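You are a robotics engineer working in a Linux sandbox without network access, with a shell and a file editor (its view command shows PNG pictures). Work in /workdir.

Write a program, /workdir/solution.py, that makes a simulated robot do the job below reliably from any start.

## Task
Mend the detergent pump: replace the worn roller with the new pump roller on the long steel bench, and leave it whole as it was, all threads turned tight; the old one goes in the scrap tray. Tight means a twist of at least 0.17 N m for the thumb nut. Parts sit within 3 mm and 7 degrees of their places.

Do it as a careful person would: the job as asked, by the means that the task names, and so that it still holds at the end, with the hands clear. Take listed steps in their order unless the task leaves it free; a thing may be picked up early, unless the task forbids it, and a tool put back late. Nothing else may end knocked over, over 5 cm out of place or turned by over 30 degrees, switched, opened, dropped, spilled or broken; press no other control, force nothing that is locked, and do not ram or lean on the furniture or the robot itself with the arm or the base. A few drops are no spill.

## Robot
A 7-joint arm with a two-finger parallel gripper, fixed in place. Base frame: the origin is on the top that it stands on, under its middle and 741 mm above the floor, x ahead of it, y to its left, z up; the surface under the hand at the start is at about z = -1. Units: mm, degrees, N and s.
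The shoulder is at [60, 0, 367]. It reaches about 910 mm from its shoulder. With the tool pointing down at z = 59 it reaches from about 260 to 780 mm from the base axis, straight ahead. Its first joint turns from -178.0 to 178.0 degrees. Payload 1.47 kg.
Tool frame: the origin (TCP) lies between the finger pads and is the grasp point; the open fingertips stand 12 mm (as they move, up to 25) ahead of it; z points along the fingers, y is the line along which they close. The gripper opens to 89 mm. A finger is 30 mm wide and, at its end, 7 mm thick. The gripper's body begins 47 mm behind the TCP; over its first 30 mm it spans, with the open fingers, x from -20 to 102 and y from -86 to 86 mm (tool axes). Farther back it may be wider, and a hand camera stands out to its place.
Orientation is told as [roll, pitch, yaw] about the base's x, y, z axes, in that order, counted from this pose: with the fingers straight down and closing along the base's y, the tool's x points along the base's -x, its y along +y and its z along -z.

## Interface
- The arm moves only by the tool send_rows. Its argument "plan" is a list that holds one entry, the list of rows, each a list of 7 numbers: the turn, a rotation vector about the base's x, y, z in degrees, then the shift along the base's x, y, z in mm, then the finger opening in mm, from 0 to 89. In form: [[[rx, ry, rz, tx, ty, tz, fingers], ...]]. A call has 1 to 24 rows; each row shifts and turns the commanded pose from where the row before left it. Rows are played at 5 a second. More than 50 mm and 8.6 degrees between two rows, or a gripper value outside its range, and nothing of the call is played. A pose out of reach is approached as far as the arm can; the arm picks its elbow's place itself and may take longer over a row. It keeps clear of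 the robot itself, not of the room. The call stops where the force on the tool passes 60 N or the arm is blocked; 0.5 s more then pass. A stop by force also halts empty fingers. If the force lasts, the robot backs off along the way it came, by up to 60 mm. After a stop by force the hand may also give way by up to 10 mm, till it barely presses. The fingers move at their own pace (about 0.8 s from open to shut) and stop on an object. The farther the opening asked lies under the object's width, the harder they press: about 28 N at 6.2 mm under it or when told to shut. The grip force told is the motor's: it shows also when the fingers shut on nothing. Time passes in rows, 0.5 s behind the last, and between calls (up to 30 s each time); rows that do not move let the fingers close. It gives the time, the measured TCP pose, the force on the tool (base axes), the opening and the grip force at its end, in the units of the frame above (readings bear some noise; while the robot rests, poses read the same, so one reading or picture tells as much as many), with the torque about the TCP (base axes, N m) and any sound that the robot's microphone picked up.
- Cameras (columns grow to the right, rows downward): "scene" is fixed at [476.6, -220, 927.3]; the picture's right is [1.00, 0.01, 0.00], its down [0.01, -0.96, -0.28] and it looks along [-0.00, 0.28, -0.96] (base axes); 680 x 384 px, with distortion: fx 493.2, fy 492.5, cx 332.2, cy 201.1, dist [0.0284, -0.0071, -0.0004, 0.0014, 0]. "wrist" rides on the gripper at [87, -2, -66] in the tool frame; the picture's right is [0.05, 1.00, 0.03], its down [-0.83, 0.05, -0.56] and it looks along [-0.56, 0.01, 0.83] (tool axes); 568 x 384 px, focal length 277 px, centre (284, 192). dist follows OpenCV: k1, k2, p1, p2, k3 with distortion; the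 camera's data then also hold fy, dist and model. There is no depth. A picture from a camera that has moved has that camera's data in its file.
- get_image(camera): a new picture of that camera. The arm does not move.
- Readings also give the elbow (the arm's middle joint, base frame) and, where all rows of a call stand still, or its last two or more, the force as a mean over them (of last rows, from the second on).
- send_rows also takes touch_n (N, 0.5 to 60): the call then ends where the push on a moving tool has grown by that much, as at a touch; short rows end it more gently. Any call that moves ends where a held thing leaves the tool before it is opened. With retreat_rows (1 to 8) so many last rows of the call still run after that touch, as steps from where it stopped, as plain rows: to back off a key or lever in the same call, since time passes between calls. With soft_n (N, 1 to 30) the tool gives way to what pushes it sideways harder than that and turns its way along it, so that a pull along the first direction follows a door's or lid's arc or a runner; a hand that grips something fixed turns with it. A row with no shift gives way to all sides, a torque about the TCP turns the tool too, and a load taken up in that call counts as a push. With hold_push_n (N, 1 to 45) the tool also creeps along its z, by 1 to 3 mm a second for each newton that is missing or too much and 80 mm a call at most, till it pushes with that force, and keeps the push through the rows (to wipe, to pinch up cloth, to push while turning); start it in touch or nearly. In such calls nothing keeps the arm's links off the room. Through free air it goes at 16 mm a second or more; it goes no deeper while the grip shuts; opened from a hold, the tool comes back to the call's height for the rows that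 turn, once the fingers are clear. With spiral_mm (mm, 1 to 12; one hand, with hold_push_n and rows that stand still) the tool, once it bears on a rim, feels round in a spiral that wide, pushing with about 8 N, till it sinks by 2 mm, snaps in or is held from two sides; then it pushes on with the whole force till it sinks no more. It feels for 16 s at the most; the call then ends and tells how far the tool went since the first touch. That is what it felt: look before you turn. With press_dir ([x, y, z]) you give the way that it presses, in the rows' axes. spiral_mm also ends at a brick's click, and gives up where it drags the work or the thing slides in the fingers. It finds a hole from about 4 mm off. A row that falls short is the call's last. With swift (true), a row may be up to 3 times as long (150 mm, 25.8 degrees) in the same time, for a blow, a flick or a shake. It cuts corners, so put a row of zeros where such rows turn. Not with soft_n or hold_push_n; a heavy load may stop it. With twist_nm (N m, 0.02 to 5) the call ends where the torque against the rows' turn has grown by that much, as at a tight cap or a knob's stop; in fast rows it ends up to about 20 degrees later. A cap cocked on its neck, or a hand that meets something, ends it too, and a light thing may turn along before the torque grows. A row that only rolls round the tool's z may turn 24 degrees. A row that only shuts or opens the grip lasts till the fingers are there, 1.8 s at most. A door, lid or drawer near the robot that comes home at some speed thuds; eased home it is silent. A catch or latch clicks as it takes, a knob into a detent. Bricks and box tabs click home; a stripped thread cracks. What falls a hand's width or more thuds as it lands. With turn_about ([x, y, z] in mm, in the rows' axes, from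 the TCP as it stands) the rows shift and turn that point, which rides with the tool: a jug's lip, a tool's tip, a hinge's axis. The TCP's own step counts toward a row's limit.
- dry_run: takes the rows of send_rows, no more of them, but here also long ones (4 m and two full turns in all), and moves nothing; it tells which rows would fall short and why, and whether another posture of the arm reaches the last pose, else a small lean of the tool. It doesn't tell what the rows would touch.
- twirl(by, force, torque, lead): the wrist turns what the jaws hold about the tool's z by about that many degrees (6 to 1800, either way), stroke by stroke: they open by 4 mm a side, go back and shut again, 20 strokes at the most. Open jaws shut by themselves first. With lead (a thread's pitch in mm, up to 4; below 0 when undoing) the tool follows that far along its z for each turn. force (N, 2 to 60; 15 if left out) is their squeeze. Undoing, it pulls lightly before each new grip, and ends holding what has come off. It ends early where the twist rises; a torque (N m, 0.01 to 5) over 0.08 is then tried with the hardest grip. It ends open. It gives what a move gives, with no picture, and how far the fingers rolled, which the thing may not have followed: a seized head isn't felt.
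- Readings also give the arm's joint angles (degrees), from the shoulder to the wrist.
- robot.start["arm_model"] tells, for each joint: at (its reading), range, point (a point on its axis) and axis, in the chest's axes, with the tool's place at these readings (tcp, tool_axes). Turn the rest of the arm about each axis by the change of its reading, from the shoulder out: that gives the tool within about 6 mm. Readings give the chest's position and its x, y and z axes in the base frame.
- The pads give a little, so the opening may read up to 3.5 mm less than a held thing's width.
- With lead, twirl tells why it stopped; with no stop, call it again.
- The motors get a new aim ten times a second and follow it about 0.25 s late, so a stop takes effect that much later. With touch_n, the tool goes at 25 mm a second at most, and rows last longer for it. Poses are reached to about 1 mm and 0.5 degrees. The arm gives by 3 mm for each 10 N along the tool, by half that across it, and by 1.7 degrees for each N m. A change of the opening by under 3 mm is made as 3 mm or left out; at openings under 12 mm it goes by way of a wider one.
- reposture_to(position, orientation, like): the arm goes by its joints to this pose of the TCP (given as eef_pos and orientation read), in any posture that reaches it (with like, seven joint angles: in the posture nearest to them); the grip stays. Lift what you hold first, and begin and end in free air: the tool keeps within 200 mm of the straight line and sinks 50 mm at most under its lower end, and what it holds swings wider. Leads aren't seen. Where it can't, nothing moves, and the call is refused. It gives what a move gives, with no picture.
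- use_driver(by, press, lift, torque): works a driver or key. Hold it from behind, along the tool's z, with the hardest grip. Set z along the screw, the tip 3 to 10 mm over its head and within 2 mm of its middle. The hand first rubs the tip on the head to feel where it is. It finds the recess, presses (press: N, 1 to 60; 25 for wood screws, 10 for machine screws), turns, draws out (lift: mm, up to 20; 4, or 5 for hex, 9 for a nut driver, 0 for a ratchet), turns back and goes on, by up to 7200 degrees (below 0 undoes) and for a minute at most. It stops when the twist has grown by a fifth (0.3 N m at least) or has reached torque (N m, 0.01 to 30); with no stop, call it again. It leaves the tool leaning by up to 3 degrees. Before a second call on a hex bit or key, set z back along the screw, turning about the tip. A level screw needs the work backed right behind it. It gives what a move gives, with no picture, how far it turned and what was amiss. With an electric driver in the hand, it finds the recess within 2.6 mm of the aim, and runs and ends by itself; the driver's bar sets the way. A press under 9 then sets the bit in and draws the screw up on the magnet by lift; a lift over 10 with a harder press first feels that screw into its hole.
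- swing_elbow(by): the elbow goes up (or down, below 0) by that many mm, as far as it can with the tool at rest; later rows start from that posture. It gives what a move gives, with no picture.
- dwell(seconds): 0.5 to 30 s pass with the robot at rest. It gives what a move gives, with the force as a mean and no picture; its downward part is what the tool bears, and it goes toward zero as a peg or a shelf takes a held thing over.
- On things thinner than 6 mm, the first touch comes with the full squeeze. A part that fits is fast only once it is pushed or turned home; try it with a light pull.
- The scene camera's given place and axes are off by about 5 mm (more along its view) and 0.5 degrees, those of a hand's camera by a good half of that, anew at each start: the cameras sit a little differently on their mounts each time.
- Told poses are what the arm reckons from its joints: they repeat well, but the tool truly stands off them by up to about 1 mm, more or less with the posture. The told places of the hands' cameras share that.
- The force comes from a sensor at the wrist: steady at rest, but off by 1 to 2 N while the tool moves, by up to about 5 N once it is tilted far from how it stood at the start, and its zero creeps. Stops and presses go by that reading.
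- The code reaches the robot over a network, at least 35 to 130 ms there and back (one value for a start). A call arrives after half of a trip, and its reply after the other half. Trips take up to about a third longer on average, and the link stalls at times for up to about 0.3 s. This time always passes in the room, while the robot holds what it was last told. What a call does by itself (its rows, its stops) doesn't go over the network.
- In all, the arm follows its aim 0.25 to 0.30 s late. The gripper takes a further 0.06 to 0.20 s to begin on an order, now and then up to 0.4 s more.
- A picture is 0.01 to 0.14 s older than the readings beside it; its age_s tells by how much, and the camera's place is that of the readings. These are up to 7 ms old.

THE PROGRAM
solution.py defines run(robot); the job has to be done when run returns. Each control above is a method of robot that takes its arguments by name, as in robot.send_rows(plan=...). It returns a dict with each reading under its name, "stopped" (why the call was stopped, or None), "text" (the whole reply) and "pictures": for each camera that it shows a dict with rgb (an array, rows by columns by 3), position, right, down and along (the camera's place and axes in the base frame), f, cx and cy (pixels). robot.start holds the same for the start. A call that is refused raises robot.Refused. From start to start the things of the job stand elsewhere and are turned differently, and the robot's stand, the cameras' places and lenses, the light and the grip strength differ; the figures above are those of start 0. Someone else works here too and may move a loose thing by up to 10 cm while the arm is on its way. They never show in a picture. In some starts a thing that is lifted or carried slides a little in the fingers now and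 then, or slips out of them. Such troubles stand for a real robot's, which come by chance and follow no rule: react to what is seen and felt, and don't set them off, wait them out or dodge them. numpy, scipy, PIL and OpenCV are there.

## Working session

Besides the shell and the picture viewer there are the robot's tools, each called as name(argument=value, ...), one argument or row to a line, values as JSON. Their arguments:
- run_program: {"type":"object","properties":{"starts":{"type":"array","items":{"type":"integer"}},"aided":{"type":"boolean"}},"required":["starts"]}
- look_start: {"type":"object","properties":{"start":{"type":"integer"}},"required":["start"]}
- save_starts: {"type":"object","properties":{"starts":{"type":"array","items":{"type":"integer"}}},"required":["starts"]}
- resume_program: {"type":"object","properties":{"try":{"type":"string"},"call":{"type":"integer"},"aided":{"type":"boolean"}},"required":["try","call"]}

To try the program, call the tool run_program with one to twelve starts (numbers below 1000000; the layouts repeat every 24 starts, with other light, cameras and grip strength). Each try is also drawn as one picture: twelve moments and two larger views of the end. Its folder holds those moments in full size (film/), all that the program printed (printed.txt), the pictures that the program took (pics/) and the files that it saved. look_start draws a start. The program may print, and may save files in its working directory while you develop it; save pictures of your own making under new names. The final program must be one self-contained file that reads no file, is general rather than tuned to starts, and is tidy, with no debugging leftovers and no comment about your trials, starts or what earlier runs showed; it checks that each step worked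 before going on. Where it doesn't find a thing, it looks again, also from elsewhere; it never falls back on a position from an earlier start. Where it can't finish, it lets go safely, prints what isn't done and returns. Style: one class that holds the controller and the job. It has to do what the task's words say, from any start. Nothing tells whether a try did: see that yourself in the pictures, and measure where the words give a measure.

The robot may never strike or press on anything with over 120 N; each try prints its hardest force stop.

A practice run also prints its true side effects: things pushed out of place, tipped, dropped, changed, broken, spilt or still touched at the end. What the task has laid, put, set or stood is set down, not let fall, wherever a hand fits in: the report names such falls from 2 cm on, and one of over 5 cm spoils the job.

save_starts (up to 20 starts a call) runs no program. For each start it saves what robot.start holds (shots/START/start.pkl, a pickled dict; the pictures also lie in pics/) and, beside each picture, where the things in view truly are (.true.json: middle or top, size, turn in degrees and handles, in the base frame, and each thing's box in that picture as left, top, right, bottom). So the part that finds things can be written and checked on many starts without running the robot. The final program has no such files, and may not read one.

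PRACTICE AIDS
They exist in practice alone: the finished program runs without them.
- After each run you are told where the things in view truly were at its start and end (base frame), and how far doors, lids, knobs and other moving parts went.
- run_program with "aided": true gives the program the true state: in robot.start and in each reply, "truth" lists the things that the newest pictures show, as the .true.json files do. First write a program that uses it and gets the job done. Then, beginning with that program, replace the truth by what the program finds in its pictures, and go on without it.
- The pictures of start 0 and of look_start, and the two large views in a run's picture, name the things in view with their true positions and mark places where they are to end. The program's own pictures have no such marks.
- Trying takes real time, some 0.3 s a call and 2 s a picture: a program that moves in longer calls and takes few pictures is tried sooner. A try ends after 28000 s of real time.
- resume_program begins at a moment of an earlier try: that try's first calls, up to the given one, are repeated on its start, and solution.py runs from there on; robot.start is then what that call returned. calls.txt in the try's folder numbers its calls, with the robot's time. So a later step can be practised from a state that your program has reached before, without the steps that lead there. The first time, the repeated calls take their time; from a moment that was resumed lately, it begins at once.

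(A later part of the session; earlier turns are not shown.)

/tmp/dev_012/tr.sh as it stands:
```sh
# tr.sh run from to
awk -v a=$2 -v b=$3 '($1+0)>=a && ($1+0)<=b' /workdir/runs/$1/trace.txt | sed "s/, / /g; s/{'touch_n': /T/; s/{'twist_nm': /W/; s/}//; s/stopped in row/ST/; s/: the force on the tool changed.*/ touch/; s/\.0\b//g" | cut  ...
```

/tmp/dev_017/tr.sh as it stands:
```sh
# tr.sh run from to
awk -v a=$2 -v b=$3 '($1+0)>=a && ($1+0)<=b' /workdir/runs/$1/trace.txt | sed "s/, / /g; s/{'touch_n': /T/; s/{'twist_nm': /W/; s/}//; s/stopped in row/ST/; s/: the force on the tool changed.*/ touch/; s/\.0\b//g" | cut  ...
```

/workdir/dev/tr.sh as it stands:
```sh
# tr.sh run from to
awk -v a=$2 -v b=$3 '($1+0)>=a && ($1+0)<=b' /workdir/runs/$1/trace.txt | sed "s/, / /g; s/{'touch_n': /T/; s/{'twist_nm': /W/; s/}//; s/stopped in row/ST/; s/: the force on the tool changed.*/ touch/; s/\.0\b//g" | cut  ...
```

View /workdir/dev/a.png

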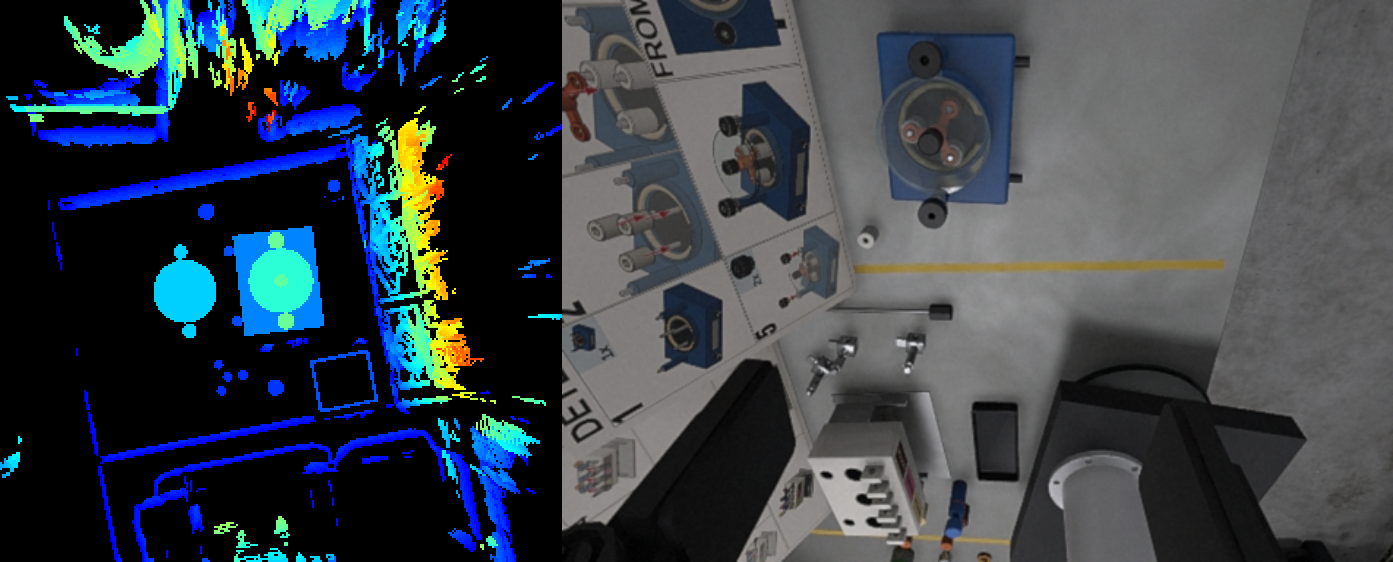

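run_program(
  starts=[26,27,29,30,31,32,34,35,36,37,38,39],
  aided=true,
)

```text
start 26: the program ran to its end; ended at 767 s after 501 calls; force stops 0; side effects: none; picture: runs/021_start26/film.png
truly, at the start (base frame, mm): pump roller middle [247.0, -476.0, 58.0], turned -73.0 degrees; pump roller middle [259.0, -515.0, 58.0], turned -73.0 degrees; pump roller middle [194.0, -405.0, 10.0], turned 38.0 degrees; roller retainer middle [270.0, -490.0, 78.0], turned -73.0 degrees; pump cover middle [264.0, -492.0, 77.0], turned -73.0 degrees; thumb nut middle [246.0, -433.0, 105.0], turned 148.0 degrees; thumb nut middle [282.0, -551.0, 104.0], turned -73.0 degrees; worn roller middle [287.0, -485.0, 58.0], turned -73.0 degrees; scrap tray top [239.0, -670.0, 2.0], turned -90.0 degrees; tumbler middle [36.0, -590.0, 44.0], turned 105.0 degrees; detergent pump middle [254.0, -495.0, 50.0], turned -73.0 degrees
truly, at the end (base frame, mm): pump roller middle [247.0, -476.0, 58.0], turned -73.0 degrees; pump roller middle [259.0, -515.0, 58.0], turned -73.0 degrees; pump roller middle [287.0, -485.0, 58.0], turned 58.0 degrees; roller retainer middle [270.0, -490.0, 78.0], turned -73.0 degrees; pump cover middle [265.0, -492.0, 77.0], turned -73.0 degrees; thumb nut middle [246.0, -433.0, 104.0], turned -123.0 degrees; thumb nut middle [282.0, -551.0, 104.0], turned -70.0 degrees; worn roller middle [240.0, -671.0, 14.0], turned -86.0 degrees; scrap tray top [239.0, -670.0, 2.0], turned -90.0 degrees; detergent pump middle [254.0, -495.0, 50.0], turned -73.0 degrees; leaflet middle [474.0, -490.0, 131.0], turned -85.0 degrees; scrap tray middle [239.0, -670.0, 12.0], turned -90.0 degrees; tumbler middle [36.0, -590.0, 44.0], turned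 105.0 degrees; pizza box left back ear middle [264.0, -771.0, 0.0], turned to 0.0 degrees (shut 90.0, open 0.0); pizza box left lid wing middle [371.0, -771.0, 0.0], turned to 0.0 degrees (shut 90.0, open 0.0); pizza box left side middle [157.0, -779.0, 0.0], turned to 0.0 degrees (shut 90.0, open 0.0)
truly, parts that move: pizza box left back ear turns from 90 (shut) to 0 (open) degrees: 0 at the start, 0 to 0 on the way, 0 at the end; pizza box left side turns from 90 (shut) to 0 (open) degrees: 0 at the start, 0 to 0 on the way, 0 at the end; pizza box left front ear turns from 90 (shut) to 0 (open) degrees: 0 at the start, 0 to 0 on the way, 0 at the end; pizza box left lid wing turns from 90 (shut) to 0 (open) degrees: 0 at the start, 0 to 0 on the way, 0 at the end; pizza box lid turns from 90 (shut) to 0 (open) degrees: 0 at the start, 0 to 0 on the way, 0 at the end; pizza box back wall turns from 90 (shut) to 0 (open) degrees: -0 at the start, -0 to -0 on the way, -0 at the end

start 27: the program ran to its end; ended at 717 s after 487 calls; force stops 0; side effects: none; picture: runs/021_start27/film.png
truly, at the start (base frame, mm): pump roller middle [154.0, 572.0, 57.0], turned 46.0 degrees; pump roller middle [240.0, 428.0, 10.0], turned 179.0 degrees; pump roller middle [143.0, 612.0, 57.0], turned 46.0 degrees; roller retainer middle [156.0, 599.0, 78.0], turned 46.0 degrees; pump cover middle [160.0, 595.0, 77.0], turned 46.0 degrees; thumb nut middle [117.0, 551.0, 105.0], turned -94.0 degrees; thumb nut middle [203.0, 639.0, 105.0], turned 108.0 degrees; worn roller middle [183.0, 602.0, 57.0], turned 46.0 degrees; scrap tray top [246.0, 731.0, 2.0], turned -171.0 degrees; draw lever middle [-79.0, 413.0, 30.0], turned 50.0 degrees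; draw lever middle [-149.0, 444.0, 30.0], turned 55.0 degrees; ice cream tap middle [-179.0, 265.0, 63.0], turned 50.0 degrees; pivot pin middle [-41.0, 442.0, 4.0], turned -35.0 degrees; draw lever middle [5.0, 342.0, 30.0], turned 40.0 degrees; leaflet middle [-361.0, 412.0, 130.0], turned 50.0 degrees; leaflet middle [-3.0, 707.0, 130.0], turned 55.0 degrees
truly, at the end (base frame, mm): pump roller middle [156.0, 572.0, 57.0], turned 46.0 degrees; pump roller middle [185.0, 602.0, 57.0], turned 158.0 degrees; pump roller middle [145.0, 611.0, 57.0], turned 46.0 degrees; roller retainer middle [158.0, 600.0, 78.0], turned 46.0 degrees; pump cover middle [161.0, 595.0, 77.0], turned 46.0 degrees; thumb nut middle [119.0, 550.0, 104.0], turned 118.0 degrees; thumb nut middle [204.0, 639.0, 104.0], turned 88.0 degrees; worn roller middle [247.0, 730.0, 14.0], turned 86.0 degrees; scrap tray top [247.0, 731.0, 2.0], turned -171.0 degrees; detergent pump middle [170.0, 587.0, 50.0], turned 46.0 degrees; leaflet middle [-3.0, 707.0, 130.0], turned 55.0 degrees; scrap tray middle [247.0, 731.0, 12.0], turned -171.0 degrees; pizza box left back ear middle [337.0, 790.0, -1.0], turned to 0.0 degrees (shut 90.0, open 0.0); pizza box left lid wing middle [255.0, 858.0, -1.0], turned to 0.0 degrees (shut 90.0, open 0.0); pizza box left side middle [425.0, 728.0, -1.0], turned to 0.0 degrees (shut 90.0, open 0.0); pivot pin middle [-41.0, 442.0, 4.0], turned -35.0 degrees
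truly, parts that move: pizza box left back ear turns from 90 (shut) to 0 (open) degrees: 0 at the start, 0 to 0 on the way, 0 at the end; pizza box left lid wing turns from 90 (shut) to 0 (open) degrees: 0 at the start, 0 to 0 on the way, 0 at the end; pizza box left side turns from 90 (shut) to 0 (open) degrees: 0 at the start, 0 to 0 on the way, 0 at the end; pizza box left front ear turns from 90 (shut) to 0 (open) degrees: 0 at the start, 0 to 0 on the way, 0 at the end; pizza box back wall turns from 90 (shut) to 0 (open) degrees: -0 at the start, -0 to -0 on the way, -0 at the end; pizza box front wall turns from 90 (shut) to 0 (open) degrees: -0 at the start, -0 to -0 on the way, -0 at the end; pizza box lid turns from 90 (shut) to 0 (open) degrees: 0 at the start, 0 to 0 on the way, 0 at the end

start 29: the program ran to its end; ended at 804 s after 516 calls; force stops 0; side effects: none; picture: runs/021_start29/film.png
truly, at the start (base frame, mm): pump roller middle [299.0, -552.0, 51.0], turned -73.0 degrees; pump roller middle [311.0, -591.0, 51.0], turned -73.0 degrees; pump roller middle [236.0, -408.0, 3.0], turned 74.0 degrees; roller retainer middle [322.0, -566.0, 71.0], turned -73.0 degrees; pump cover middle [316.0, -568.0, 70.0], turned -73.0 degrees; thumb nut middle [299.0, -509.0, 99.0], turned -128.0 degrees; thumb nut middle [334.0, -627.0, 98.0], turned -73.0 degrees; worn roller middle [339.0, -561.0, 51.0], turned -73.0 degrees; scrap tray top [261.0, -721.0, -5.0], turned -96.0 degrees; leaflet middle [556.0, -57.0, 124.0], turned -78.0 degrees; ice cream tap middle [306.0, -110.0, 55.0], turned -78.0 degrees; draw lever middle [428.0, -225.0, 23.0], turned -54.0 degrees; draw lever middle [361.0, -245.0, 23.0], turned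 -59.0 degrees; draw lever middle [268.0, -272.0, 23.0], turned -78.0 degrees; pivot pin middle [327.0, -312.0, -2.0], turned -171.0 degrees; drip tray middle [166.0, -140.0, 1.0], turned -78.0 degrees
truly, at the end (base frame, mm): pump roller middle [299.0, -549.0, 51.0], turned -76.0 degrees; pump roller middle [309.0, -589.0, 51.0], turned -76.0 degrees; pump roller middle [339.0, -560.0, 51.0], turned 102.0 degrees; roller retainer middle [322.0, -564.0, 71.0], turned -76.0 degrees; pump cover middle [316.0, -567.0, 70.0], turned -75.0 degrees; thumb nut middle [300.0, -506.0, 98.0], turned 88.0 degrees; thumb nut middle [331.0, -625.0, 98.0], turned -71.0 degrees; worn roller middle [261.0, -721.0, 7.0], turned -85.0 degrees; scrap tray top [261.0, -721.0, -5.0], turned -96.0 degrees; detergent pump middle [305.0, -568.0, 43.0], turned -76.0 degrees; leaflet middle [513.0, -526.0, 124.0], turned -78.0 degrees; scrap tray middle [261.0, -721.0, 5.0], turned -96.0 degrees; dish soap bottle middle [34.0, -595.0, 121.0], turned -59.0 degrees; kitchen roll middle [45.0, -432.0, 106.0], turned -136.0 degrees; pizza box left back ear middle [341.0, -831.0, -7.0], turned to 0.0 degrees (shut 90.0, open 0.0); pizza box left lid wing middle [447.0, -817.0, -7.0], turned to 0.0 degrees (shut 90.0, open 0.0)
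truly, parts that move: pizza box left back ear turns from 90 (shut) to 0 (open) degrees: 0 at the start, 0 to 0 on the way, 0 at the end; pizza box left lid wing turns from 90 (shut) to 0 (open) degrees: 0 at the start, 0 to 0 on the way, 0 at the end; pizza box left side turns from 90 (shut) to 0 (open) degrees: 0 at the start, 0 to 0 on the way, 0 at the end; pizza box left front ear turns from 90 (shut) to 0 (open) degrees: 0 at the start, 0 to 0 on the way, 0 at the end

start 30: the program ran to its end; ended at 700 s after 478 calls; force stops 0; side effects: none; picture: runs/021_start30/film.png
truly, at the start (base frame, mm): pump roller middle [291.0, -369.0, 52.0], turned -83.0 degrees; pump roller middle [384.0, -244.0, 5.0], turned 171.0 degrees; pump roller middle [328.0, -385.0, 52.0], turned -83.0 degrees; roller retainer middle [311.0, -387.0, 72.0], turned -83.0 degrees; pump cover middle [305.0, -387.0, 71.0], turned -83.0 degrees; thumb nut middle [297.0, -327.0, 99.0], turned 74.0 degrees; thumb nut middle [312.0, -448.0, 100.0], turned 32.0 degrees; worn roller middle [295.0, -409.0, 52.0], turned -83.0 degrees; scrap tray top [399.0, -537.0, -2.0], turned -79.0 degrees; detergent pump middle [294.0, -389.0, 45.0], turned -83.0 degrees; scrap tray middle [399.0, -537.0, 8.0], turned -79.0 degrees; leaflet middle [533.0, -351.0, 126.0], turned -79.0 degrees; pizza box left side middle [249.0, -672.0, -5.0], turned to 0.0 degrees (shut 90.0, open 0.0); pizza box left back ear middle [355.0, -652.0, -5.0], turned to 0.0 degrees (shut 90.0, open 0.0); pivot pin middle [369.0, -138.0, 1.0], turned -169.0 degrees; pizza box left front ear middle [142.0, -693.0, -5.0], turned to 0.0 degrees (shut 90.0, open 0.0)
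truly, at the end (base frame, mm): pump roller middle [290.0, -369.0, 52.0], turned -83.0 degrees; pump roller middle [295.0, -409.0, 52.0], turned -179.0 degrees; pump roller middle [327.0, -385.0, 52.0], turned -83.0 degrees; roller retainer middle [310.0, -387.0, 72.0], turned -83.0 degrees; pump cover middle [304.0, -388.0, 71.0], turned -83.0 degrees; thumb nut middle [297.0, -327.0, 98.0], turned -105.0 degrees; thumb nut middle [311.0, -448.0, 98.0], turned -20.0 degrees; worn roller middle [399.0, -537.0, 9.0], turned -58.0 degrees; scrap tray top [399.0, -537.0, -2.0], turned -79.0 degrees; detergent pump middle [294.0, -389.0, 45.0], turned -83.0 degrees; leaflet middle [533.0, -351.0, 126.0], turned -79.0 degrees; scrap tray middle [399.0, -537.0, 8.0], turned -79.0 degrees; pizza box left back ear middle [355.0, -652.0, -5.0], turned to 0.0 degrees (shut 90.0, open 0.0); pizza box left side middle [249.0, -672.0, -5.0], turned to 0.0 degrees (shut 90.0, open 0.0); pizza box left lid wing middle [461.0, -641.0, -5.0], turned to 0.0 degrees (shut 90.0, open 0.0); pivot pin middle [369.0, -138.0, 1.0], turned -169.0 degrees
truly, parts that move: pizza box left side turns from 90 (shut) to 0 (open) degrees: 0 at the start, 0 to 0 on the way, 0 at the end; pizza box left back ear turns from 90 (shut) to 0 (open) degrees: 0 at the start, 0 to 0 on the way, 0 at the end; pizza box left front ear turns from 90 (shut) to 0 (open) degrees: 0 at the start, 0 to 0 on the way, 0 at the end; pizza box left lid wing turns from 90 (shut) to 0 (open) degrees: 0 at the start, 0 to 0 on the way, 0 at the end; pizza box back wall turns from 90 (shut) to 0 (open) degrees: -0 at the start, -0 to -0 on the way, -0 at the end; pizza box lid turns from 90 (shut) to 0 (open) degrees: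 0 at the start, 0 to 0 on the way, 0 at the end

start 31: the program ran to its end; ended at 766 s after 523 calls; force stops 0; side effects: none; picture: runs/021_start31/film.png
truly, at the start (base frame, mm): pump roller middle [516.0, -336.0, 49.0], turned -65.0 degrees; pump roller middle [288.0, -305.0, 3.0], turned 138.0 degrees; pump roller middle [556.0, -340.0, 49.0], turned -65.0 degrees; roller retainer middle [540.0, -347.0, 69.0], turned -65.0 degrees; pump cover middle [535.0, -350.0, 68.0], turned -65.0 degrees; thumb nut middle [509.0, -295.0, 96.0], turned 138.0 degrees; thumb nut middle [560.0, -404.0, 96.0], turned -168.0 degrees; worn roller middle [533.0, -373.0, 49.0], turned -65.0 degrees; scrap tray top [624.0, -483.0, -5.0], turned 54.0 degrees
truly, at the end (base frame, mm): pump roller middle [515.0, -337.0, 49.0], turned -65.0 degrees; pump roller middle [532.0, -373.0, 49.0], turned 130.0 degrees; pump roller middle [555.0, -340.0, 49.0], turned -65.0 degrees; roller retainer middle [540.0, -347.0, 69.0], turned -65.0 degrees; pump cover middle [534.0, -350.0, 68.0], turned -65.0 degrees; thumb nut middle [509.0, -295.0, 95.0], turned -130.0 degrees; thumb nut middle [560.0, -404.0, 95.0], turned -27.0 degrees; worn roller middle [620.0, -478.0, 7.0], turned -42.0 degrees; scrap tray top [624.0, -483.0, -5.0], turned 54.0 degrees; detergent pump middle [525.0, -354.0, 42.0], turned -65.0 degrees; scrap tray middle [624.0, -483.0, 5.0], turned 54.0 degrees; leaflet middle [712.0, -210.0, 124.0], turned -49.0 degrees; pizza box left back ear middle [711.0, -560.0, -8.0], turned to 0.0 degrees (shut 90.0, open 0.0); pizza box left side middle [630.0, -631.0, -8.0], turned to 0.0 degrees (shut 90.0, open 0.0); pizza box left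 lid wing middle [797.0, -497.0, -8.0], turned to 0.0 degrees (shut 90.0, open 0.0); pivot pin middle [470.0, -104.0, -2.0], turned -137.0 degrees
truly, parts that move: pizza box left back ear turns from 90 (shut) to 0 (open) degrees: 0 at the start, 0 to 0 on the way, 0 at the end; pizza box left side turns from 90 (shut) to 0 (open) degrees: 0 at the start, 0 to 0 on the way, 0 at the end; pizza box left lid wing turns from 90 (shut) to 0 (open) degrees: 0 at the start, 0 to 0 on the way, 0 at the end; pizza box lid turns from 90 (shut) to 0 (open) degrees: 0 at the start, 0 to 0 on the way, 0 at the end; pizza box left front ear turns from 90 (shut) to 0 (open) degrees: 0 at the start, 0 to 0 on the way, 0 at the end; pizza box front wall turns from 90 (shut) to 0 (open) degrees: -0 at the start, -0 to -0 on the way, -0 at the end; pizza box wall top turns from 90 (shut) to 0 (open) degrees: 0 at the start, 0 to 0 on the way, 0 at the end; pizza box back wall turns from 90 (shut) to 0 (open) degrees: -0 at the start, -0 to -0 on the way, -0 at the end

start 32: the program ran to its end; ended at 772 s after 515 calls; force stops 0; side effects: none; picture: runs/021_start32/film.png
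truly, at the start (base frame, mm): pump roller middle [285.0, -291.0, 5.0], turned 54.0 degrees; pump roller middle [480.0, -339.0, 52.0], turned -61.0 degrees; pump roller middle [502.0, -304.0, 52.0], turned -61.0 degrees; roller retainer middle [486.0, -313.0, 73.0], turned -61.0 degrees; pump cover middle [481.0, -315.0, 72.0], turned -61.0 degrees; thumb nut middle [451.0, -262.0, 99.0], turned 178.0 degrees; thumb nut middle [511.0, -369.0, 99.0], turned -61.0 degrees; worn roller middle [461.0, -303.0, 52.0], turned -61.0 degrees; scrap tray top [632.0, -400.0, -3.0], turned 128.0 degrees
truly, at the end (base frame, mm): pump roller middle [461.0, -304.0, 52.0], turned 44.0 degrees; pump roller middle [481.0, -340.0, 52.0], turned -62.0 degrees; pump roller middle [502.0, -305.0, 52.0], turned -61.0 degrees; roller retainer middle [486.0, -313.0, 73.0], turned -61.0 degrees; pump cover middle [482.0, -316.0, 72.0], turned -61.0 degrees; thumb nut middle [452.0, -262.0, 99.0], turned -104.0 degrees; thumb nut middle [510.0, -370.0, 99.0], turned -43.0 degrees; worn roller middle [631.0, -400.0, 9.0], turned -46.0 degrees; scrap tray top [632.0, -400.0, -3.0], turned 128.0 degrees; detergent pump middle [471.0, -321.0, 45.0], turned -61.0 degrees; scrap tray middle [632.0, -400.0, 7.0], turned 128.0 degrees; leaflet middle [682.0, -173.0, 126.0], turned -54.0 degrees; pizza box left back ear middle [648.0, -527.0, -5.0], turned to 0.0 degrees (shut 90.0, open 0.0); pizza box left side middle [562.0, -591.0, -5.0], turned to 0.0 degrees (shut 90.0, open 0.0); pizza box left lid wing middle [739.0, -471.0, -5.0], turned to 0.0 degrees (shut 90.0, open 0.0)
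truly, parts that move: pizza box left front ear turns from 90 (shut) to 0 (open) degrees: 0 at the start, 0 to 0 on the way, 0 at the end; pizza box left back ear turns from 90 (shut) to 0 (open) degrees: 0 at the start, 0 to 0 on the way, 0 at the end; pizza box left side turns from 90 (shut) to 0 (open) degrees: 0 at the start, 0 to 0 on the way, 0 at the end; pizza box left lid wing turns from 90 (shut) to 0 (open) degrees: 0 at the start, 0 to 0 on the way, 0 at the end; pizza box front wall turns from 90 (shut) to 0 (open) degrees: -0 at the start, -0 to -0 on the way, -0 at the end; pizza box back wall turns from 90 (shut) to 0 (open) degrees: -0 at the start, -0 to -0 on the way, -0 at the end; pizza box lid turns from 90 (shut) to 0 (open) degrees: 0 at the start, 0 to 0 on the way, 0 at the end

start 34: the program ran to its end; ended at 833 s after 524 calls; force stops 0; side effects: none; picture: runs/021_start34/film.png
truly, at the start (base frame, mm): pump roller middle [212.0, 457.0, 50.0], turned 50.0 degrees; pump roller middle [114.0, 370.0, 2.0], turned -103.0 degrees; pump roller middle [198.0, 496.0, 50.0], turned 50.0 degrees; roller retainer middle [211.0, 485.0, 70.0], turned 50.0 degrees; pump cover middle [216.0, 481.0, 69.0], turned 50.0 degrees; thumb nut middle [177.0, 434.0, 98.0], turned -33.0 degrees; thumb nut middle [255.0, 528.0, 98.0], turned 34.0 degrees; worn roller middle [238.0, 489.0, 50.0], turned 50.0 degrees; scrap tray top [262.0, 625.0, -6.0], turned 71.0 degrees; carbon cartridge middle [298.0, 283.0, 103.0], turned -17.0 degrees; detergent pump middle [224.0, 474.0, 42.0], turned 50.0 degrees; pivot pin middle [-31.0, 375.0, -3.0], turned -40.0 degrees; draw lever middle [-15.0, 291.0, 22.0], turned 77.0 degrees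; leaflet middle [30.0, 644.0, 123.0], turned 47.0 degrees; scrap tray middle [262.0, 625.0, 4.0], turned 71.0 degrees; draw lever middle [-94.0, 367.0, 22.0], turned 66.0 degrees
truly, at the end (base frame, mm): pump roller middle [211.0, 457.0, 50.0], turned 50.0 degrees; pump roller middle [238.0, 489.0, 50.0], turned -105.0 degrees; pump roller middle [198.0, 496.0, 50.0], turned 50.0 degrees; roller retainer middle [211.0, 484.0, 70.0], turned 50.0 degrees; pump cover middle [215.0, 480.0, 69.0], turned 50.0 degrees; thumb nut middle [176.0, 434.0, 96.0], turned -50.0 degrees; thumb nut middle [256.0, 527.0, 96.0], turned 40.0 degrees; worn roller middle [263.0, 627.0, 6.0], turned 62.0 degrees; scrap tray top [262.0, 625.0, -6.0], turned 71.0 degrees; detergent pump middle [224.0, 473.0, 42.0], turned 50.0 degrees; carbon cartridge middle [298.0, 283.0, 103.0], turned -17.0 degrees; scrap tray middle [262.0, 625.0, 4.0], turned 71.0 degrees; leaflet middle [30.0, 644.0, 123.0], turned 47.0 degrees; pizza box left back ear middle [378.0, 680.0, -8.0], turned to 0.0 degrees (shut 90.0, open 0.0); pizza box left side middle [457.0, 608.0, -8.0], turned to 0.0 degrees (shut 90.0, open 0.0); pizza box left lid wing middle [306.0, 759.0, -8.0], turned to 0.0 degrees (shut 90.0, open 0.0)
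truly, parts that move: pizza box left back ear turns from 90 (shut) to 0 (open) degrees: 0 at the start, 0 to 0 on the way, 0 at the end; pizza box left side turns from 90 (shut) to 0 (open) degrees: 0 at the start, 0 to 0 on the way, 0 at the end; pizza box left front ear turns from 90 (shut) to 0 (open) degrees: 0 at the start, 0 to 0 on the way, 0 at the end; pizza box left lid wing turns from 90 (shut) to 0 (open) degrees: 0 at the start, 0 to 0 on the way, 0 at the end; pizza box front wall turns from 90 (shut) to 0 (open) degrees: -0 at the start, -0 to -0 on the way, -0 at the end; pizza box back wall turns from 90 (shut) to 0 (open) degrees: -0 at the start, -0 to -0 on the way, -0 at the end

start 35: the program ran to its end; ended at 798 s after 536 calls; force stops 0; side effects: none; picture: runs/021_start35/film.png
truly, at the start (base frame, mm): pump roller middle [259.0, 375.0, 50.0], turned 48.0 degrees; pump roller middle [351.0, 316.0, 5.0], turned -171.0 degrees; pump roller middle [247.0, 412.0, 50.0], turned 48.0 degrees; roller retainer middle [259.0, 401.0, 69.0], turned 48.0 degrees; pump cover middle [264.0, 397.0, 69.0], turned 48.0 degrees; thumb nut middle [224.0, 354.0, 96.0], turned -59.0 degrees; thumb nut middle [303.0, 441.0, 96.0], turned 88.0 degrees; worn roller middle [285.0, 404.0, 50.0], turned 48.0 degrees; scrap tray top [399.0, 496.0, -2.0], turned 45.0 degrees; detergent pump middle [271.0, 390.0, 43.0], turned 48.0 degrees; leaflet middle [154.0, 606.0, 126.0], turned 34.0 degrees; scrap tray middle [399.0, 496.0, 8.0], turned 45.0 degrees; soda crystals tub middle [316.0, 160.0, 49.0], turned -98.0 degrees; pivot pin middle [25.0, 365.0, 0.0], turned -60.0 degrees; pizza box left back ear middle [501.0, 563.0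, -5.0], turned to 0.0 degrees (shut 90.0, open 0.0); tumbler middle [528.0, 300.0, 40.0], turned -15.0 degrees
truly, at the end (base frame, mm): pump roller middle [259.0, 374.0, 50.0], turned 48.0 degrees; pump roller middle [285.0, 403.0, 50.0], turned -142.0 degrees; pump roller middle [247.0, 411.0, 50.0], turned 47.0 degrees; roller retainer middle [259.0, 400.0, 69.0], turned 48.0 degrees; pump cover middle [263.0, 396.0, 69.0], turned 47.0 degrees; thumb nut middle [224.0, 353.0, 94.0], turned 94.0 degrees; thumb nut middle [303.0, 439.0, 94.0], turned 7.0 degrees; worn roller middle [401.0, 498.0, 9.0], turned 46.0 degrees; scrap tray top [399.0, 496.0, -2.0], turned 45.0 degrees; detergent pump middle [271.0, 389.0, 43.0], turned 47.0 degrees; leaflet middle [154.0, 606.0, 126.0], turned 34.0 degrees; scrap tray middle [399.0, 496.0, 8.0], turned 45.0 degrees; soda crystals tub middle [316.0, 160.0, 49.0], turned -98.0 degrees; tumbler middle [528.0, 300.0, 40.0], turned -15.0 degrees; pizza box left back ear middle [501.0, 563.0, -5.0], turned to 0.0 degrees (shut 90.0, open 0.0); pizza box left lid wing middle [449.0, 656.0, -5.0], turned to 0.0 degrees (shut 90.0, open 0.0)
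truly, parts that move: pizza box left back ear turns from 90 (shut) to 0 (open) degrees: 0 at the start, 0 to 0 on the way, 0 at the end; pizza box left side turns from 90 (shut) to 0 (open) degrees: 0 at the start, 0 to 0 on the way, 0 at the end; pizza box left front ear turns from 90 (shut) to 0 (open) degrees: 0 at the start, 0 to 0 on the way, 0 at the end; pizza box left lid wing turns from 90 (shut) to 0 (open) degrees: 0 at the start, 0 to 0 on the way, 0 at the end; pizza box lid turns from 90 (shut) to 0 (open) degrees: 0 at the start, 0 to 0 on the way, 0 at the end; pizza box back wall turns from 90 (shut) to 0 (open) degrees: -0 at the start, -0 to -0 on the way, -0 at the end

start 36: the program ran to its end; ended at 144 s after 141 calls; force stops 0; side effects: none; picture: runs/021_start36/film.png
truly, at the start (base frame, mm): pump roller middle [491.0, 298.0, 50.0], turned 14.0 degrees; pump roller middle [479.0, 190.0, 3.0], turned -138.0 degrees; pump roller middle [503.0, 338.0, 50.0], turned 14.0 degrees; roller retainer middle [507.0, 321.0, 70.0], turned 14.0 degrees; pump cover middle [508.0, 315.0, 69.0], turned 14.0 degrees; thumb nut middle [449.0, 300.0, 97.0], turned 14.0 degrees; thumb nut middle [568.0, 330.0, 98.0], turned -134.0 degrees; worn roller middle [531.0, 308.0, 50.0], turned 14.0 degrees; scrap tray top [656.0, 350.0, -5.0], turned 15.0 degrees; detergent pump middle [511.0, 304.0, 43.0], turned 14.0 degrees; tumbler middle [635.0, 60.0, 37.0], turned -120.0 degrees; pivot pin middle [256.0, 373.0, -3.0], turned -82.0 degrees
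truly, at the end (base frame, mm): pump roller middle [491.0, 298.0, 50.0], turned 14.0 degrees; pump roller middle [479.0, 190.0, 3.0], turned -138.0 degrees; pump roller middle [503.0, 338.0, 50.0], turned 14.0 degrees; roller retainer middle [507.0, 321.0, 70.0], turned 14.0 degrees; pump cover middle [508.0, 315.0, 69.0], turned 14.0 degrees; thumb nut middle [449.0, 300.0, 97.0], turned 14.0 degrees; thumb nut middle [568.0, 330.0, 98.0], turned -134.0 degrees; worn roller middle [531.0, 308.0, 50.0], turned 14.0 degrees; scrap tray top [656.0, 350.0, -5.0], turned 15.0 degrees; detergent pump middle [511.0, 304.0, 43.0], turned 14.0 degrees; scrap tray middle [656.0, 350.0, 5.0], turned 15.0 degrees; pizza box left back ear middle [768.0, 330.0, -8.0], turned to 0.0 degrees (shut 90.0, open 0.0); pizza box left side middle [782.0, 223.0, -8.0], turned to 0.0 degrees (shut 90.0, open 0.0); leaflet middle [478.0, 525.0, 124.0], turned 8.0 degrees; tumbler middle [635.0, 60.0, 37.0], turned -120.0 degrees; pizza box left front ear middle [797.0, 115.0, -8.0], turned to 0.0 degrees (shut 90.0, open 0.0)
truly, parts that move: pizza box left back ear turns from 90 (shut) to 0 (open) degrees: 0 at the start, 0 to 0 on the way, 0 at the end; pizza box left lid wing turns from 90 (shut) to 0 (open) degrees: 0 at the start, 0 to 0 on the way, 0 at the end; pizza box left side turns from 90 (shut) to 0 (open) degrees: 0 at the start, 0 to 0 on the way, 0 at the end; pizza box left front ear turns from 90 (shut) to 0 (open) degrees: 0 at the start, 0 to 0 on the way, 0 at the end
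Stopped, as the arm did not get where it should. Not done: find the pump, take off the first thumb nut, take off the second thumb nut, take off the cover, take off the retainer, find the worn roller, put the worn roller in the scrap tray, fit the new roller, refit the retainer, refit the cover, fasten the second thumb nut, fasten the first thumb nut.

start 37: the program ran to its end; ended at 871 s after 544 calls; force stops 0; side effects: none; picture: runs/021_start37/film.png
truly, at the start (base frame, mm): pump roller middle [220.0, 470.0, 48.0], turned 52.0 degrees; pump roller middle [152.0, 293.0, 4.0], turned -73.0 degrees; pump roller middle [206.0, 506.0, 48.0], turned 52.0 degrees; roller retainer middle [219.0, 496.0, 67.0], turned 52.0 degrees; pump cover middle [223.0, 492.0, 66.0], turned 52.0 degrees; thumb nut middle [188.0, 447.0, 93.0], turned -22.0 degrees; thumb nut middle [259.0, 538.0, 92.0], turned 52.0 degrees; worn roller middle [244.0, 501.0, 48.0], turned 52.0 degrees; scrap tray top [302.0, 624.0, -3.0], turned 40.0 degrees; leaflet middle [62.0, 663.0, 125.0], turned 44.0 degrees; pivot pin middle [-53.0, 433.0, -1.0], turned -44.0 degrees; draw lever middle [-79.0, 377.0, 25.0], turned 44.0 degrees; draw lever middle [-40.0, 325.0, 25.0], turned 39.0 degrees; draw lever middle [-148.0, 438.0, 25.0], turned 24.0 degrees; detergent pump middle [231.0, 486.0, 41.0], turned 52.0 degrees; ice cream tap middle [-186.0, 279.0, 60.0], turned 45.0 degrees
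truly, at the end (base frame, mm): pump roller middle [221.0, 470.0, 48.0], turned 51.0 degrees; pump roller middle [245.0, 500.0, 48.0], turned -74.0 degrees; pump roller middle [207.0, 506.0, 48.0], turned 51.0 degrees; roller retainer middle [220.0, 496.0, 67.0], turned 51.0 degrees; pump cover middle [225.0, 492.0, 66.0], turned 51.0 degrees; thumb nut middle [189.0, 447.0, 92.0], turned 124.0 degrees; thumb nut middle [260.0, 537.0, 92.0], turned 106.0 degrees; worn roller middle [304.0, 626.0, 8.0], turned 39.0 degrees; scrap tray top [302.0, 624.0, -3.0], turned 40.0 degrees; detergent pump middle [232.0, 486.0, 41.0], turned 51.0 degrees; carbon cartridge middle [336.0, 306.0, 106.0], turned -121.0 degrees; leaflet middle [62.0, 663.0, 125.0], turned 44.0 degrees; scrap tray middle [302.0, 624.0, 7.0], turned 40.0 degrees; pizza box left back ear middle [412.0, 677.0, -6.0], turned to 0.0 degrees (shut 90.0, open 0.0); pizza box left side middle [486.0, 599.0, -6.0], turned to 0.0 degrees (shut 90.0, open 0.0); pizza box left lid wing middle [344.0, 760.0, -6.0], turned to 0.0 degrees (shut 90.0, open 0.0)
truly, parts that move: pizza box left back ear turns from 90 (shut) to 0 (open) degrees: 0 at the start, 0 to 0 on the way, 0 at the end; pizza box left side turns from 90 (shut) to 0 (open) degrees: 0 at the start, 0 to 0 on the way, 0 at the end; pizza box left front ear turns from 90 (shut) to 0 (open) degrees: 0 at the start, 0 to 0 on the way, 0 at the end; pizza box left lid wing turns from 90 (shut) to 0 (open) degrees: 0 at the start, 0 to 0 on the way, 0 at the end; pizza box back wall turns from 90 (shut) to 0 (open) degrees: -0 at the start, -0 to -0 on the way, -0 at the end; pizza box lid turns from 90 (shut) to 0 (open) degrees: 0 at the start,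 0 to 0 on the way, 0 at the end; pizza box front wall turns from 90 (shut) to 0 (open) degrees: -0 at the start, -0 to -0 on the way, -0 at the end

start 38: the program ran to its end; ended at 702 s after 479 calls; force stops 0; side effects: none; picture: runs/021_start38/film.png
truly, at the start (base frame, mm): pump roller middle [262.0, 386.0, 48.0], turned 19.0 degrees; pump roller middle [299.0, 399.0, 48.0], turned 19.0 degrees; pump roller middle [170.0, 305.0, 4.0], turned 52.0 degrees; roller retainer middle [275.0, 409.0, 68.0], turned 19.0 degrees; pump cover middle [277.0, 403.0, 67.0], turned 19.0 degrees; thumb nut middle [222.0, 384.0, 93.0], turned -52.0 degrees; thumb nut middle [331.0, 422.0, 94.0], turned 117.0 degrees; worn roller middle [269.0, 424.0, 48.0], turned 19.0 degrees; scrap tray top [408.0, 498.0, -4.0], turned 37.0 degrees; soda crystals tub middle [341.0, 155.0, 48.0], turned -66.0 degrees; carbon cartridge middle [452.0, 287.0, 105.0], turned -82.0 degrees; detergent pump middle [280.0, 393.0, 41.0], turned 19.0 degrees
truly, at the end (base frame, mm): pump roller middle [262.0, 385.0, 48.0], turned 19.0 degrees; pump roller middle [299.0, 398.0, 48.0], turned 19.0 degrees; pump roller middle [270.0, 423.0, 48.0], turned 54.0 degrees; roller retainer middle [275.0, 408.0, 68.0], turned 19.0 degrees; pump cover middle [277.0, 403.0, 67.0], turned 19.0 degrees; thumb nut middle [222.0, 384.0, 92.0], turned 19.0 degrees; thumb nut middle [332.0, 421.0, 92.0], turned -44.0 degrees; worn roller middle [409.0, 499.0, 8.0], turned 46.0 degrees; scrap tray top [408.0, 498.0, -4.0], turned 37.0 degrees; carbon cartridge middle [452.0, 287.0, 105.0], turned -82.0 degrees; detergent pump middle [280.0, 393.0, 41.0], turned 19.0 degrees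; leaflet middle [174.0, 601.0, 125.0], turned 32.0 degrees; scrap tray middle [408.0, 498.0, 6.0], turned 37.0 degrees; soda crystals tub middle [341.0, 155.0, 48.0], turned -66.0 degrees; pizza box left back ear middle [520.0, 546.0, -6.0], turned to 0.0 degrees (shut 90.0, open 0.0); pizza box left side middle [577.0, 455.0, -6.0], turned to 0.0 degrees (shut 90.0, open 0.0)
truly, parts that move: pizza box left side turns from 90 (shut) to 0 (open) degrees: 0 at the start, 0 to 0 on the way, 0 at the end; pizza box left front ear turns from 90 (shut) to 0 (open) degrees: 0 at the start, 0 to 0 on the way, 0 at the end; pizza box left back ear turns from 90 (shut) to 0 (open) degrees: 0 at the start, 0 to 0 on the way, 0 at the end; pizza box left lid wing turns from 90 (shut) to 0 (open) degrees: 0 at the start, 0 to 0 on the way, 0 at the end; pizza box lid turns from 90 (shut) to 0 (open) degrees: 0 at the start, 0 to 0 on the way, 0 at the end; pizza box back wall turns from 90 (shut) to 0 (open) degrees: -0 at the start, -0 to -0 on the way, -0 at the end

start 39: the program ran to its end; ended at 811 s after 529 calls; force stops 0; side effects: none; picture: runs/021_start39/film.png
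truly, at the start (base frame, mm): pump roller middle [261.0, 471.0, 50.0], turned 29.0 degrees; pump roller middle [249.0, 357.0, 6.0], turned -150.0 degrees; pump roller middle [261.0, 510.0, 50.0], turned 29.0 degrees; roller retainer middle [269.0, 495.0, 69.0], turned 29.0 degrees; pump cover middle [272.0, 490.0, 68.0], turned 29.0 degrees; thumb nut middle [222.0, 462.0, 94.0], turned 29.0 degrees; thumb nut middle [322.0, 518.0, 94.0], turned -114.0 degrees; worn roller middle [294.0, 490.0, 50.0], turned 29.0 degrees; scrap tray top [366.0, 632.0, -1.0], turned -121.0 degrees; sediment cartridge middle [462.0, 283.0, 108.0], turned 164.0 degrees; tumbler middle [312.0, 199.0, 41.0], turned -104.0 degrees; carbon cartridge middle [511.0, 391.0, 108.0], turned -37.0 degrees; detergent pump middle [277.0, 481.0, 43.0], turned 29.0 degrees; draw lever middle [33.0, 341.0, 27.0], turned 44.0 degrees; pivot pin middle [18.0, 425.0, 1.0], turned -45.0 degrees; draw lever middle [-18.0, 385.0, 27.0], turned 42.0 degrees
truly, at the end (base frame, mm): pump roller middle [261.0, 470.0, 50.0], turned 29.0 degrees; pump roller middle [295.0, 489.0, 50.0], turned -80.0 degrees; pump roller middle [262.0, 509.0, 50.0], turned 29.0 degrees; roller retainer middle [270.0, 494.0, 69.0], turned 29.0 degrees; pump cover middle [272.0, 489.0, 68.0], turned 29.0 degrees; thumb nut middle [222.0, 462.0, 94.0], turned -103.0 degrees; thumb nut middle [322.0, 517.0, 94.0], turned -140.0 degrees; worn roller middle [369.0, 636.0, 10.0], turned 64.0 degrees; scrap tray top [366.0, 633.0, -1.0], turned -121.0 degrees; detergent pump middle [277.0, 480.0, 43.0], turned 29.0 degrees; carbon cartridge middle [511.0, 391.0, 108.0], turned -37.0 degrees; leaflet middle [134.0, 665.0, 127.0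], turned 42.0 degrees; scrap tray middle [366.0, 633.0, 9.0], turned -121.0 degrees; sediment cartridge middle [462.0, 283.0, 108.0], turned 164.0 degrees; pizza box left back ear middle [484.0, 666.0, -4.0], turned to 0.0 degrees (shut 90.0, open 0.0); pizza box left side middle [555.0, 585.0, -4.0], turned to 0.0 degrees (shut 90.0, open 0.0)
truly, parts that move: pizza box left back ear turns from 90 (shut) to 0 (open) degrees: 0 at the start, 0 to 0 on the way, 0 at the end; pizza box left side turns from 90 (shut) to 0 (open) degrees: 0 at the start, 0 to 0 on the way, 0 at the end; pizza box left front ear turns from 90 (shut) to 0 (open) degrees: 0 at the start, 0 to 0 on the way, 0 at the end; pizza box left lid wing turns from 90 (shut) to 0 (open) degrees: 0 at the start, 0 to 0 on the way, 0 at the end; pizza box lid turns from 90 (shut) to 0 (open) degrees: 0 at the start, 0 to 0 on the way, 0 at the end; pizza box back wall turns from 90 (shut) to 0 (open) degrees: -0 at the start, -0 to -0 on the way, -0 at the end
```

```bash
cd /workdir && cp -r dev /tmp/dev_021; for d in runs/021_*; do echo "== $d spirals $(grep -c spiral $d/trace.txt)"; grep -E "MISHAP|SLID|^truth" $d/log.txt | cut -c1-200 | head -8; done; sh dev/tr.sh 021_start36 1 36 | grep -v " pic\| n1 "; awk '/ pic /{next} {print}' runs/021_start36/trace.txt | grep -n "stopped" | head
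```

```text
== runs/021_start26 spirals 2
== runs/021_start27 spirals 1
== runs/021_start29 spirals 0
SLID @114
== runs/021_start30 spirals 1
SLID @195
== runs/021_start31 spirals 0
SLID @142
SLID @203
SLID @302
== runs/021_start32 spirals 1
SLID @191
SLID @437
== runs/021_start34 spirals 1
SLID @213
SLID @443
== runs/021_start35 spirals 2
SLID @207
SLID @334
== runs/021_start36 spirals 0
MISHAP survey the arm did not get where it should [630.3, 282.2, 399.9] 88.9 @29
truth [] @33
MISHAP survey the arm did not get where it should [630.9, 281.4, 399.2] 88.9 @64
truth [] @68
MISHAP survey the arm did not get where it should [628.9, 284.8, 399.7] 88.9 @99
truth [] @103
MISHAP survey the arm did not get where it should [628.5, 286.1, 400.0] 88.9 @134
truth [] @138
== runs/021_start37 spirals 0
SLID @202
SLID @227
== runs/021_start38 spirals 0
== runs/021_start39 spirals 0
SLID @200
SLID @208
SLID @225
2 t7 n19 [-145.1 103.9 183.9 0.9] 89  > [510.3 315 335.6] e [0.3 0 0.6] o [-0.1 -0.3 -145.2] F [0.2 0.1 -0.2] T 0 g 88.9 j -10 
5 t10 n4 [-26.3 18.1 -58.5 65] 89  > [527.8 257.4 400.2] e [-0.3 0.9 0.2] o [-0.1 0 -171.2] F [0.2 0.1 -0.1] T 0 g 88.9 j 12 
8 t13 n7 [-50 15.1 -13.2 0] 89  > [543.5 243.8 400.1] e [0.3 0.5 0.1] o [0 0 138.7] F [0.5 0.2 -0.3] T 0 g 88.9 j 56 
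11 t16 n9 [-65 -26.3 -25.2 0] 89  > [516.3 218.1 400] e [-0.6 -0 0] o [-0.1 -0.1 73.8] F [0.2 0.2 -0.2] T 0 g 88.9 j 120 
14 t18 n3 [5 -22 -128.3 0] 89  > [495.2 90.2 400.7] e [0.3 0.4 0.7] o [0 -0.3 78.6] F [0.1 0.2 -0.5] T 0 g 88.9 j 100 
17 t21 n5 [35 97.6 20.3 0] 89  > [593.1 109.7 400.4] e [0.6 -0.4 0.4] o [0.1 -0.2 113.7] F [-0.2 -0.1 -0.2] T 0 g 88.9 j 95 
20 t24 n6 [40 80 68.8 0] 89  > [673 178.8 399.5] e [0.5 -0.1 -0.5] o [-0.1 -0.2 153.9] F [0.1 -0.3 -0.2] T -0.01 g 88.9 j 59 
23 t27 n6 [40 -36.3 95.3 0] 89  > [635.4 273.9 399.9] e [-0.8 -0.3 -0.1] o [0 0.1 -166.1] F [0.4 0 -0.1] T 0 g 88.9 j 34 
26 t29 n6 [40 -49.8 86.4 0] 89  > [635.5 273.7 399.9] e [49.1 -86.9 -0.1] o [0.1 0 -166.2] F [0.3 -0.1 -0.2] T 0 g 88.9 j 34 
27 t30 n2 [0 0 0 0] 89  > [635.5 273.8 399.9] e [49.1 -86.8 -0.1] o [0.1 0 -166.2] F [0.4 0 0] T 0 g 88.9 j 34 
28 t30 n5 [39.9 -49.1 86.8 0.1] 89  > [630.5 281.9 399.9] e [44.1 -78.7 -0.1] o [-0.3 0.2 -162.3] F [0.1 0.1 -0.2] T 0.01 g 88.9 j 31 
29 t32 n2 [0 0 0 0] 89  > [630.3 282.2 399.9] e [43.9 -78.4 -0.1] o [-0.3 0.2 -162.3] F [0.1 0.1 -0.1] T 0 g 88.9 j 31 
30 t33 n2 [0 0 0 0] 89  > [630.3 282.2 399.9] e [0 0 0] o [-0.3 0.2 -162.3] F [-0.1 -0.1 -0.1] T 0 g 88.9 j 31 
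31 t36 n14 [0 0 0 35] 89 T5 > [629.5 273.6 427.1] e [-0.8 -8.6 -7.8] o [-1 1.2 -163.2] F [0.2 0.4 -0.7] T 0 g 88.9 j 30 
35 t40 n4 [17.3 -120.3 32.8 -99.9] 89  > [509 306.5 327.5] e [-1 -8.5 -7.5] o [-0.4 1.3 -145.7] F [0 0 -0.3] T -0.01 g 88.9 j 37 
36 t41 n2 [0 0 0 0] 89  > [508.8 306.6 327.4] e [-1.2 -8.4 -7.6] o [-0.5 1.2 -145.8] F [0.1 0.2 -0.2] T -0.01 g 88.9 j 37 
```

```bash
cd /workdir && cat > solution.py <<'E'
def run(robot):
    print(robot.start['text'])
    rows=[[0,0,40/6,-49.8/6,86.4/6,0,89]]*6
    print(robot.dry_run(plan=[rows])['text'])
    r = robot.send_rows(plan=[rows])
    print(r['text'])
    for d in ([0,0,0,-20,-10,0,89],[0,0,0,-20,-10,0,89]):
        r = robot.send_rows(plan=[[d]])
        print(r['eef_pos'], r['joint angles'])
        print(robot.dry_run(plan=[rows])['text'])
E
for s in 29 30 31 32 34 35 37 39; do grep -B2 SLID runs/021_start$s/log.txt | grep -E "^grip|true hold" | cut -c1-170; done
```

```text
  true hold thumb nut [-0.34, 0.91, 23.6] tilt 0 lean 0 turn [-80] @114
grip thumb nut [1.02, 0.32, 11.32, -0.04] 0.52 [-0.15, 0.13, -0.0, -0.0, 0.0] 0.6 [1.79, 0.03, -1.56, 7.65, -0.0] @114
  true hold pump roller [-40.36, -0.83, 24.36] tilt 0 lean 0 turn [0] @195
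grip worn roller [0.13, -0.0, 11.77, 0.0] 0.58 [0.14, 0.16, 0.0, 0.0, -0.0] 0.67 [0.54, 0.13, -0.49, 1.05, 0.0] @195
  true hold thumb nut [1.08, -0.89, 23.8] tilt 0 lean 0 turn [145] @142
grip thumb nut [0.0, -0.0, 11.72, -0.0] 0.79 [2.04, -0.27, 0.0, -0.0, 0.0] 0.91 [1.0, -0.32, 1.17, -0.8, -0.0] @142
  true hold pump roller [-40.61, 0.78, 24.94] tilt 0 lean 0 turn [0] @203
grip worn roller [-0.22, -0.0, 11.95, -0.0] 0.55 [0.81, 0.06, 0.0, 0.0, -0.0] 0.62 [-0.12, -0.1, 0.87, 1.13, 0.0] @203
  true hold pump cover [0.32, 0.93, 47.3] tilt 0 lean 0 turn [0] @302
grip cover [0.24, 0.0, 11.75, 0.0] 0.58 [0.14, 0.07, 0.0, -0.0, -0.18] 0.89 [-0.1, 0.09, 0.91, -0.04, -0.16] @302
  true hold roller retainer [2.44, -5.75, 23.19] tilt 0 lean 0 turn [0] @191
grip retainer [0.92, -0.0, 14.39, 0.0] 0.59 [-0.05, 0.15, -0.0, -0.0, -0.58] 0.77 [1.81, 0.25, -1.79, 0.09, 0.2] @191
grip thumb nut [0.48, 0.01, 11.52, 0.01] 0.78 [-1.71, -0.15, -0.0, 0.0, -0.0] 0.81 [-0.19, -0.15, -1.3, -0.01, -0.0] @437
  true hold pump roller [-40.97, 1.67, 23.6] tilt 0 lean 0 turn [0] @213
grip worn roller [-0.01, -0.0, 11.65, 0.02] 0.59 [0.07, -0.08, -0.0, 0.0, -0.0] 0.72 [-1.23, -0.12, 1.08, 2.94, 0.0] @213
grip thumb nut [-1.0, -0.1, 11.63, 0.0] 0.6 [-0.06, 0.09, -0.0, 0.0, -0.0] 0.84 [3.4, 0.06, -2.97, -0.93, -0.0] @443
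  true hold pump roller [-39.3, 0.25, 24.7] tilt 0 lean 0 turn [0] @207
grip worn roller [-0.2, -0.0, 12.75, 0.0] 0.54 [-0.14, 0.02, -0.0, 0.0, -0.0] 0.67 [-1.82, 0.12, 1.56, 3.7, -0.0] @207
  true hold thumb nut [-0.89, -0.51, 22.6] tilt 0 lean 0 turn [6] @334
grip thumb nut [0.07, -0.0, 11.5, 0.02] 0.59 [0.19, -0.09, -0.0, -0.0, 0.0] 0.7 [2.04, -0.13, -1.87, -1.79, -0.0] @334
  true hold roller retainer [2.99, -5.11, 24.7] tilt 0 lean 0 turn [0] @202
grip retainer [0.84, 0.0, 15.82, -0.04] 0.55 [-0.39, -0.21, -0.0, 0.0, -0.15] 0.68 [1.11, -0.27, -1.46, -0.42, -0.13] @202
  true hold pump roller [-37.46, 0.22, 24.17] tilt 0 lean 0 turn [0] @227
grip worn roller [0.17, -0.0, 12.05, -0.04] 0.51 [-0.29, -0.24, -0.0, 0.0, -0.0] 0.55 [-1.99, -0.11, 1.28, 2.8, -0.0] @227
  true hold roller retainer [0.3, -6.03, 24.09] tilt 0 lean 0 turn [0] @200
grip retainer [-0.02, 0.0, 15.08, 0.0] 0.57 [-0.35, 0.2, -0.0, -0.0, 0.1] 0.8 [1.24, 0.15, -1.43, 0.28, 0.26] @200
  true hold roller retainer [-0.28, -6.07, 22.99] tilt 0 lean 0 turn [12] @208
grip retainer [1.22, 0.15, 13.65, 0.28] 0.35 [-0.42, -0.18, 0.0, -0.0, 0.22] 0.94 [-0.81, -0.32, 0.58, 0.22, 10.73] @208
  true hold pump roller [-38.51, -0.54, 24.94] tilt 0 lean 0 turn [0] @225
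grip worn roller [-0.52, -0.0, 12.93, 0.0] 0.54 [-0.49, -0.26, -0.0, 0.0, -0.0] 0.61 [-2.31, -0.08, 1.42, 4.0, 0.0] @225
```

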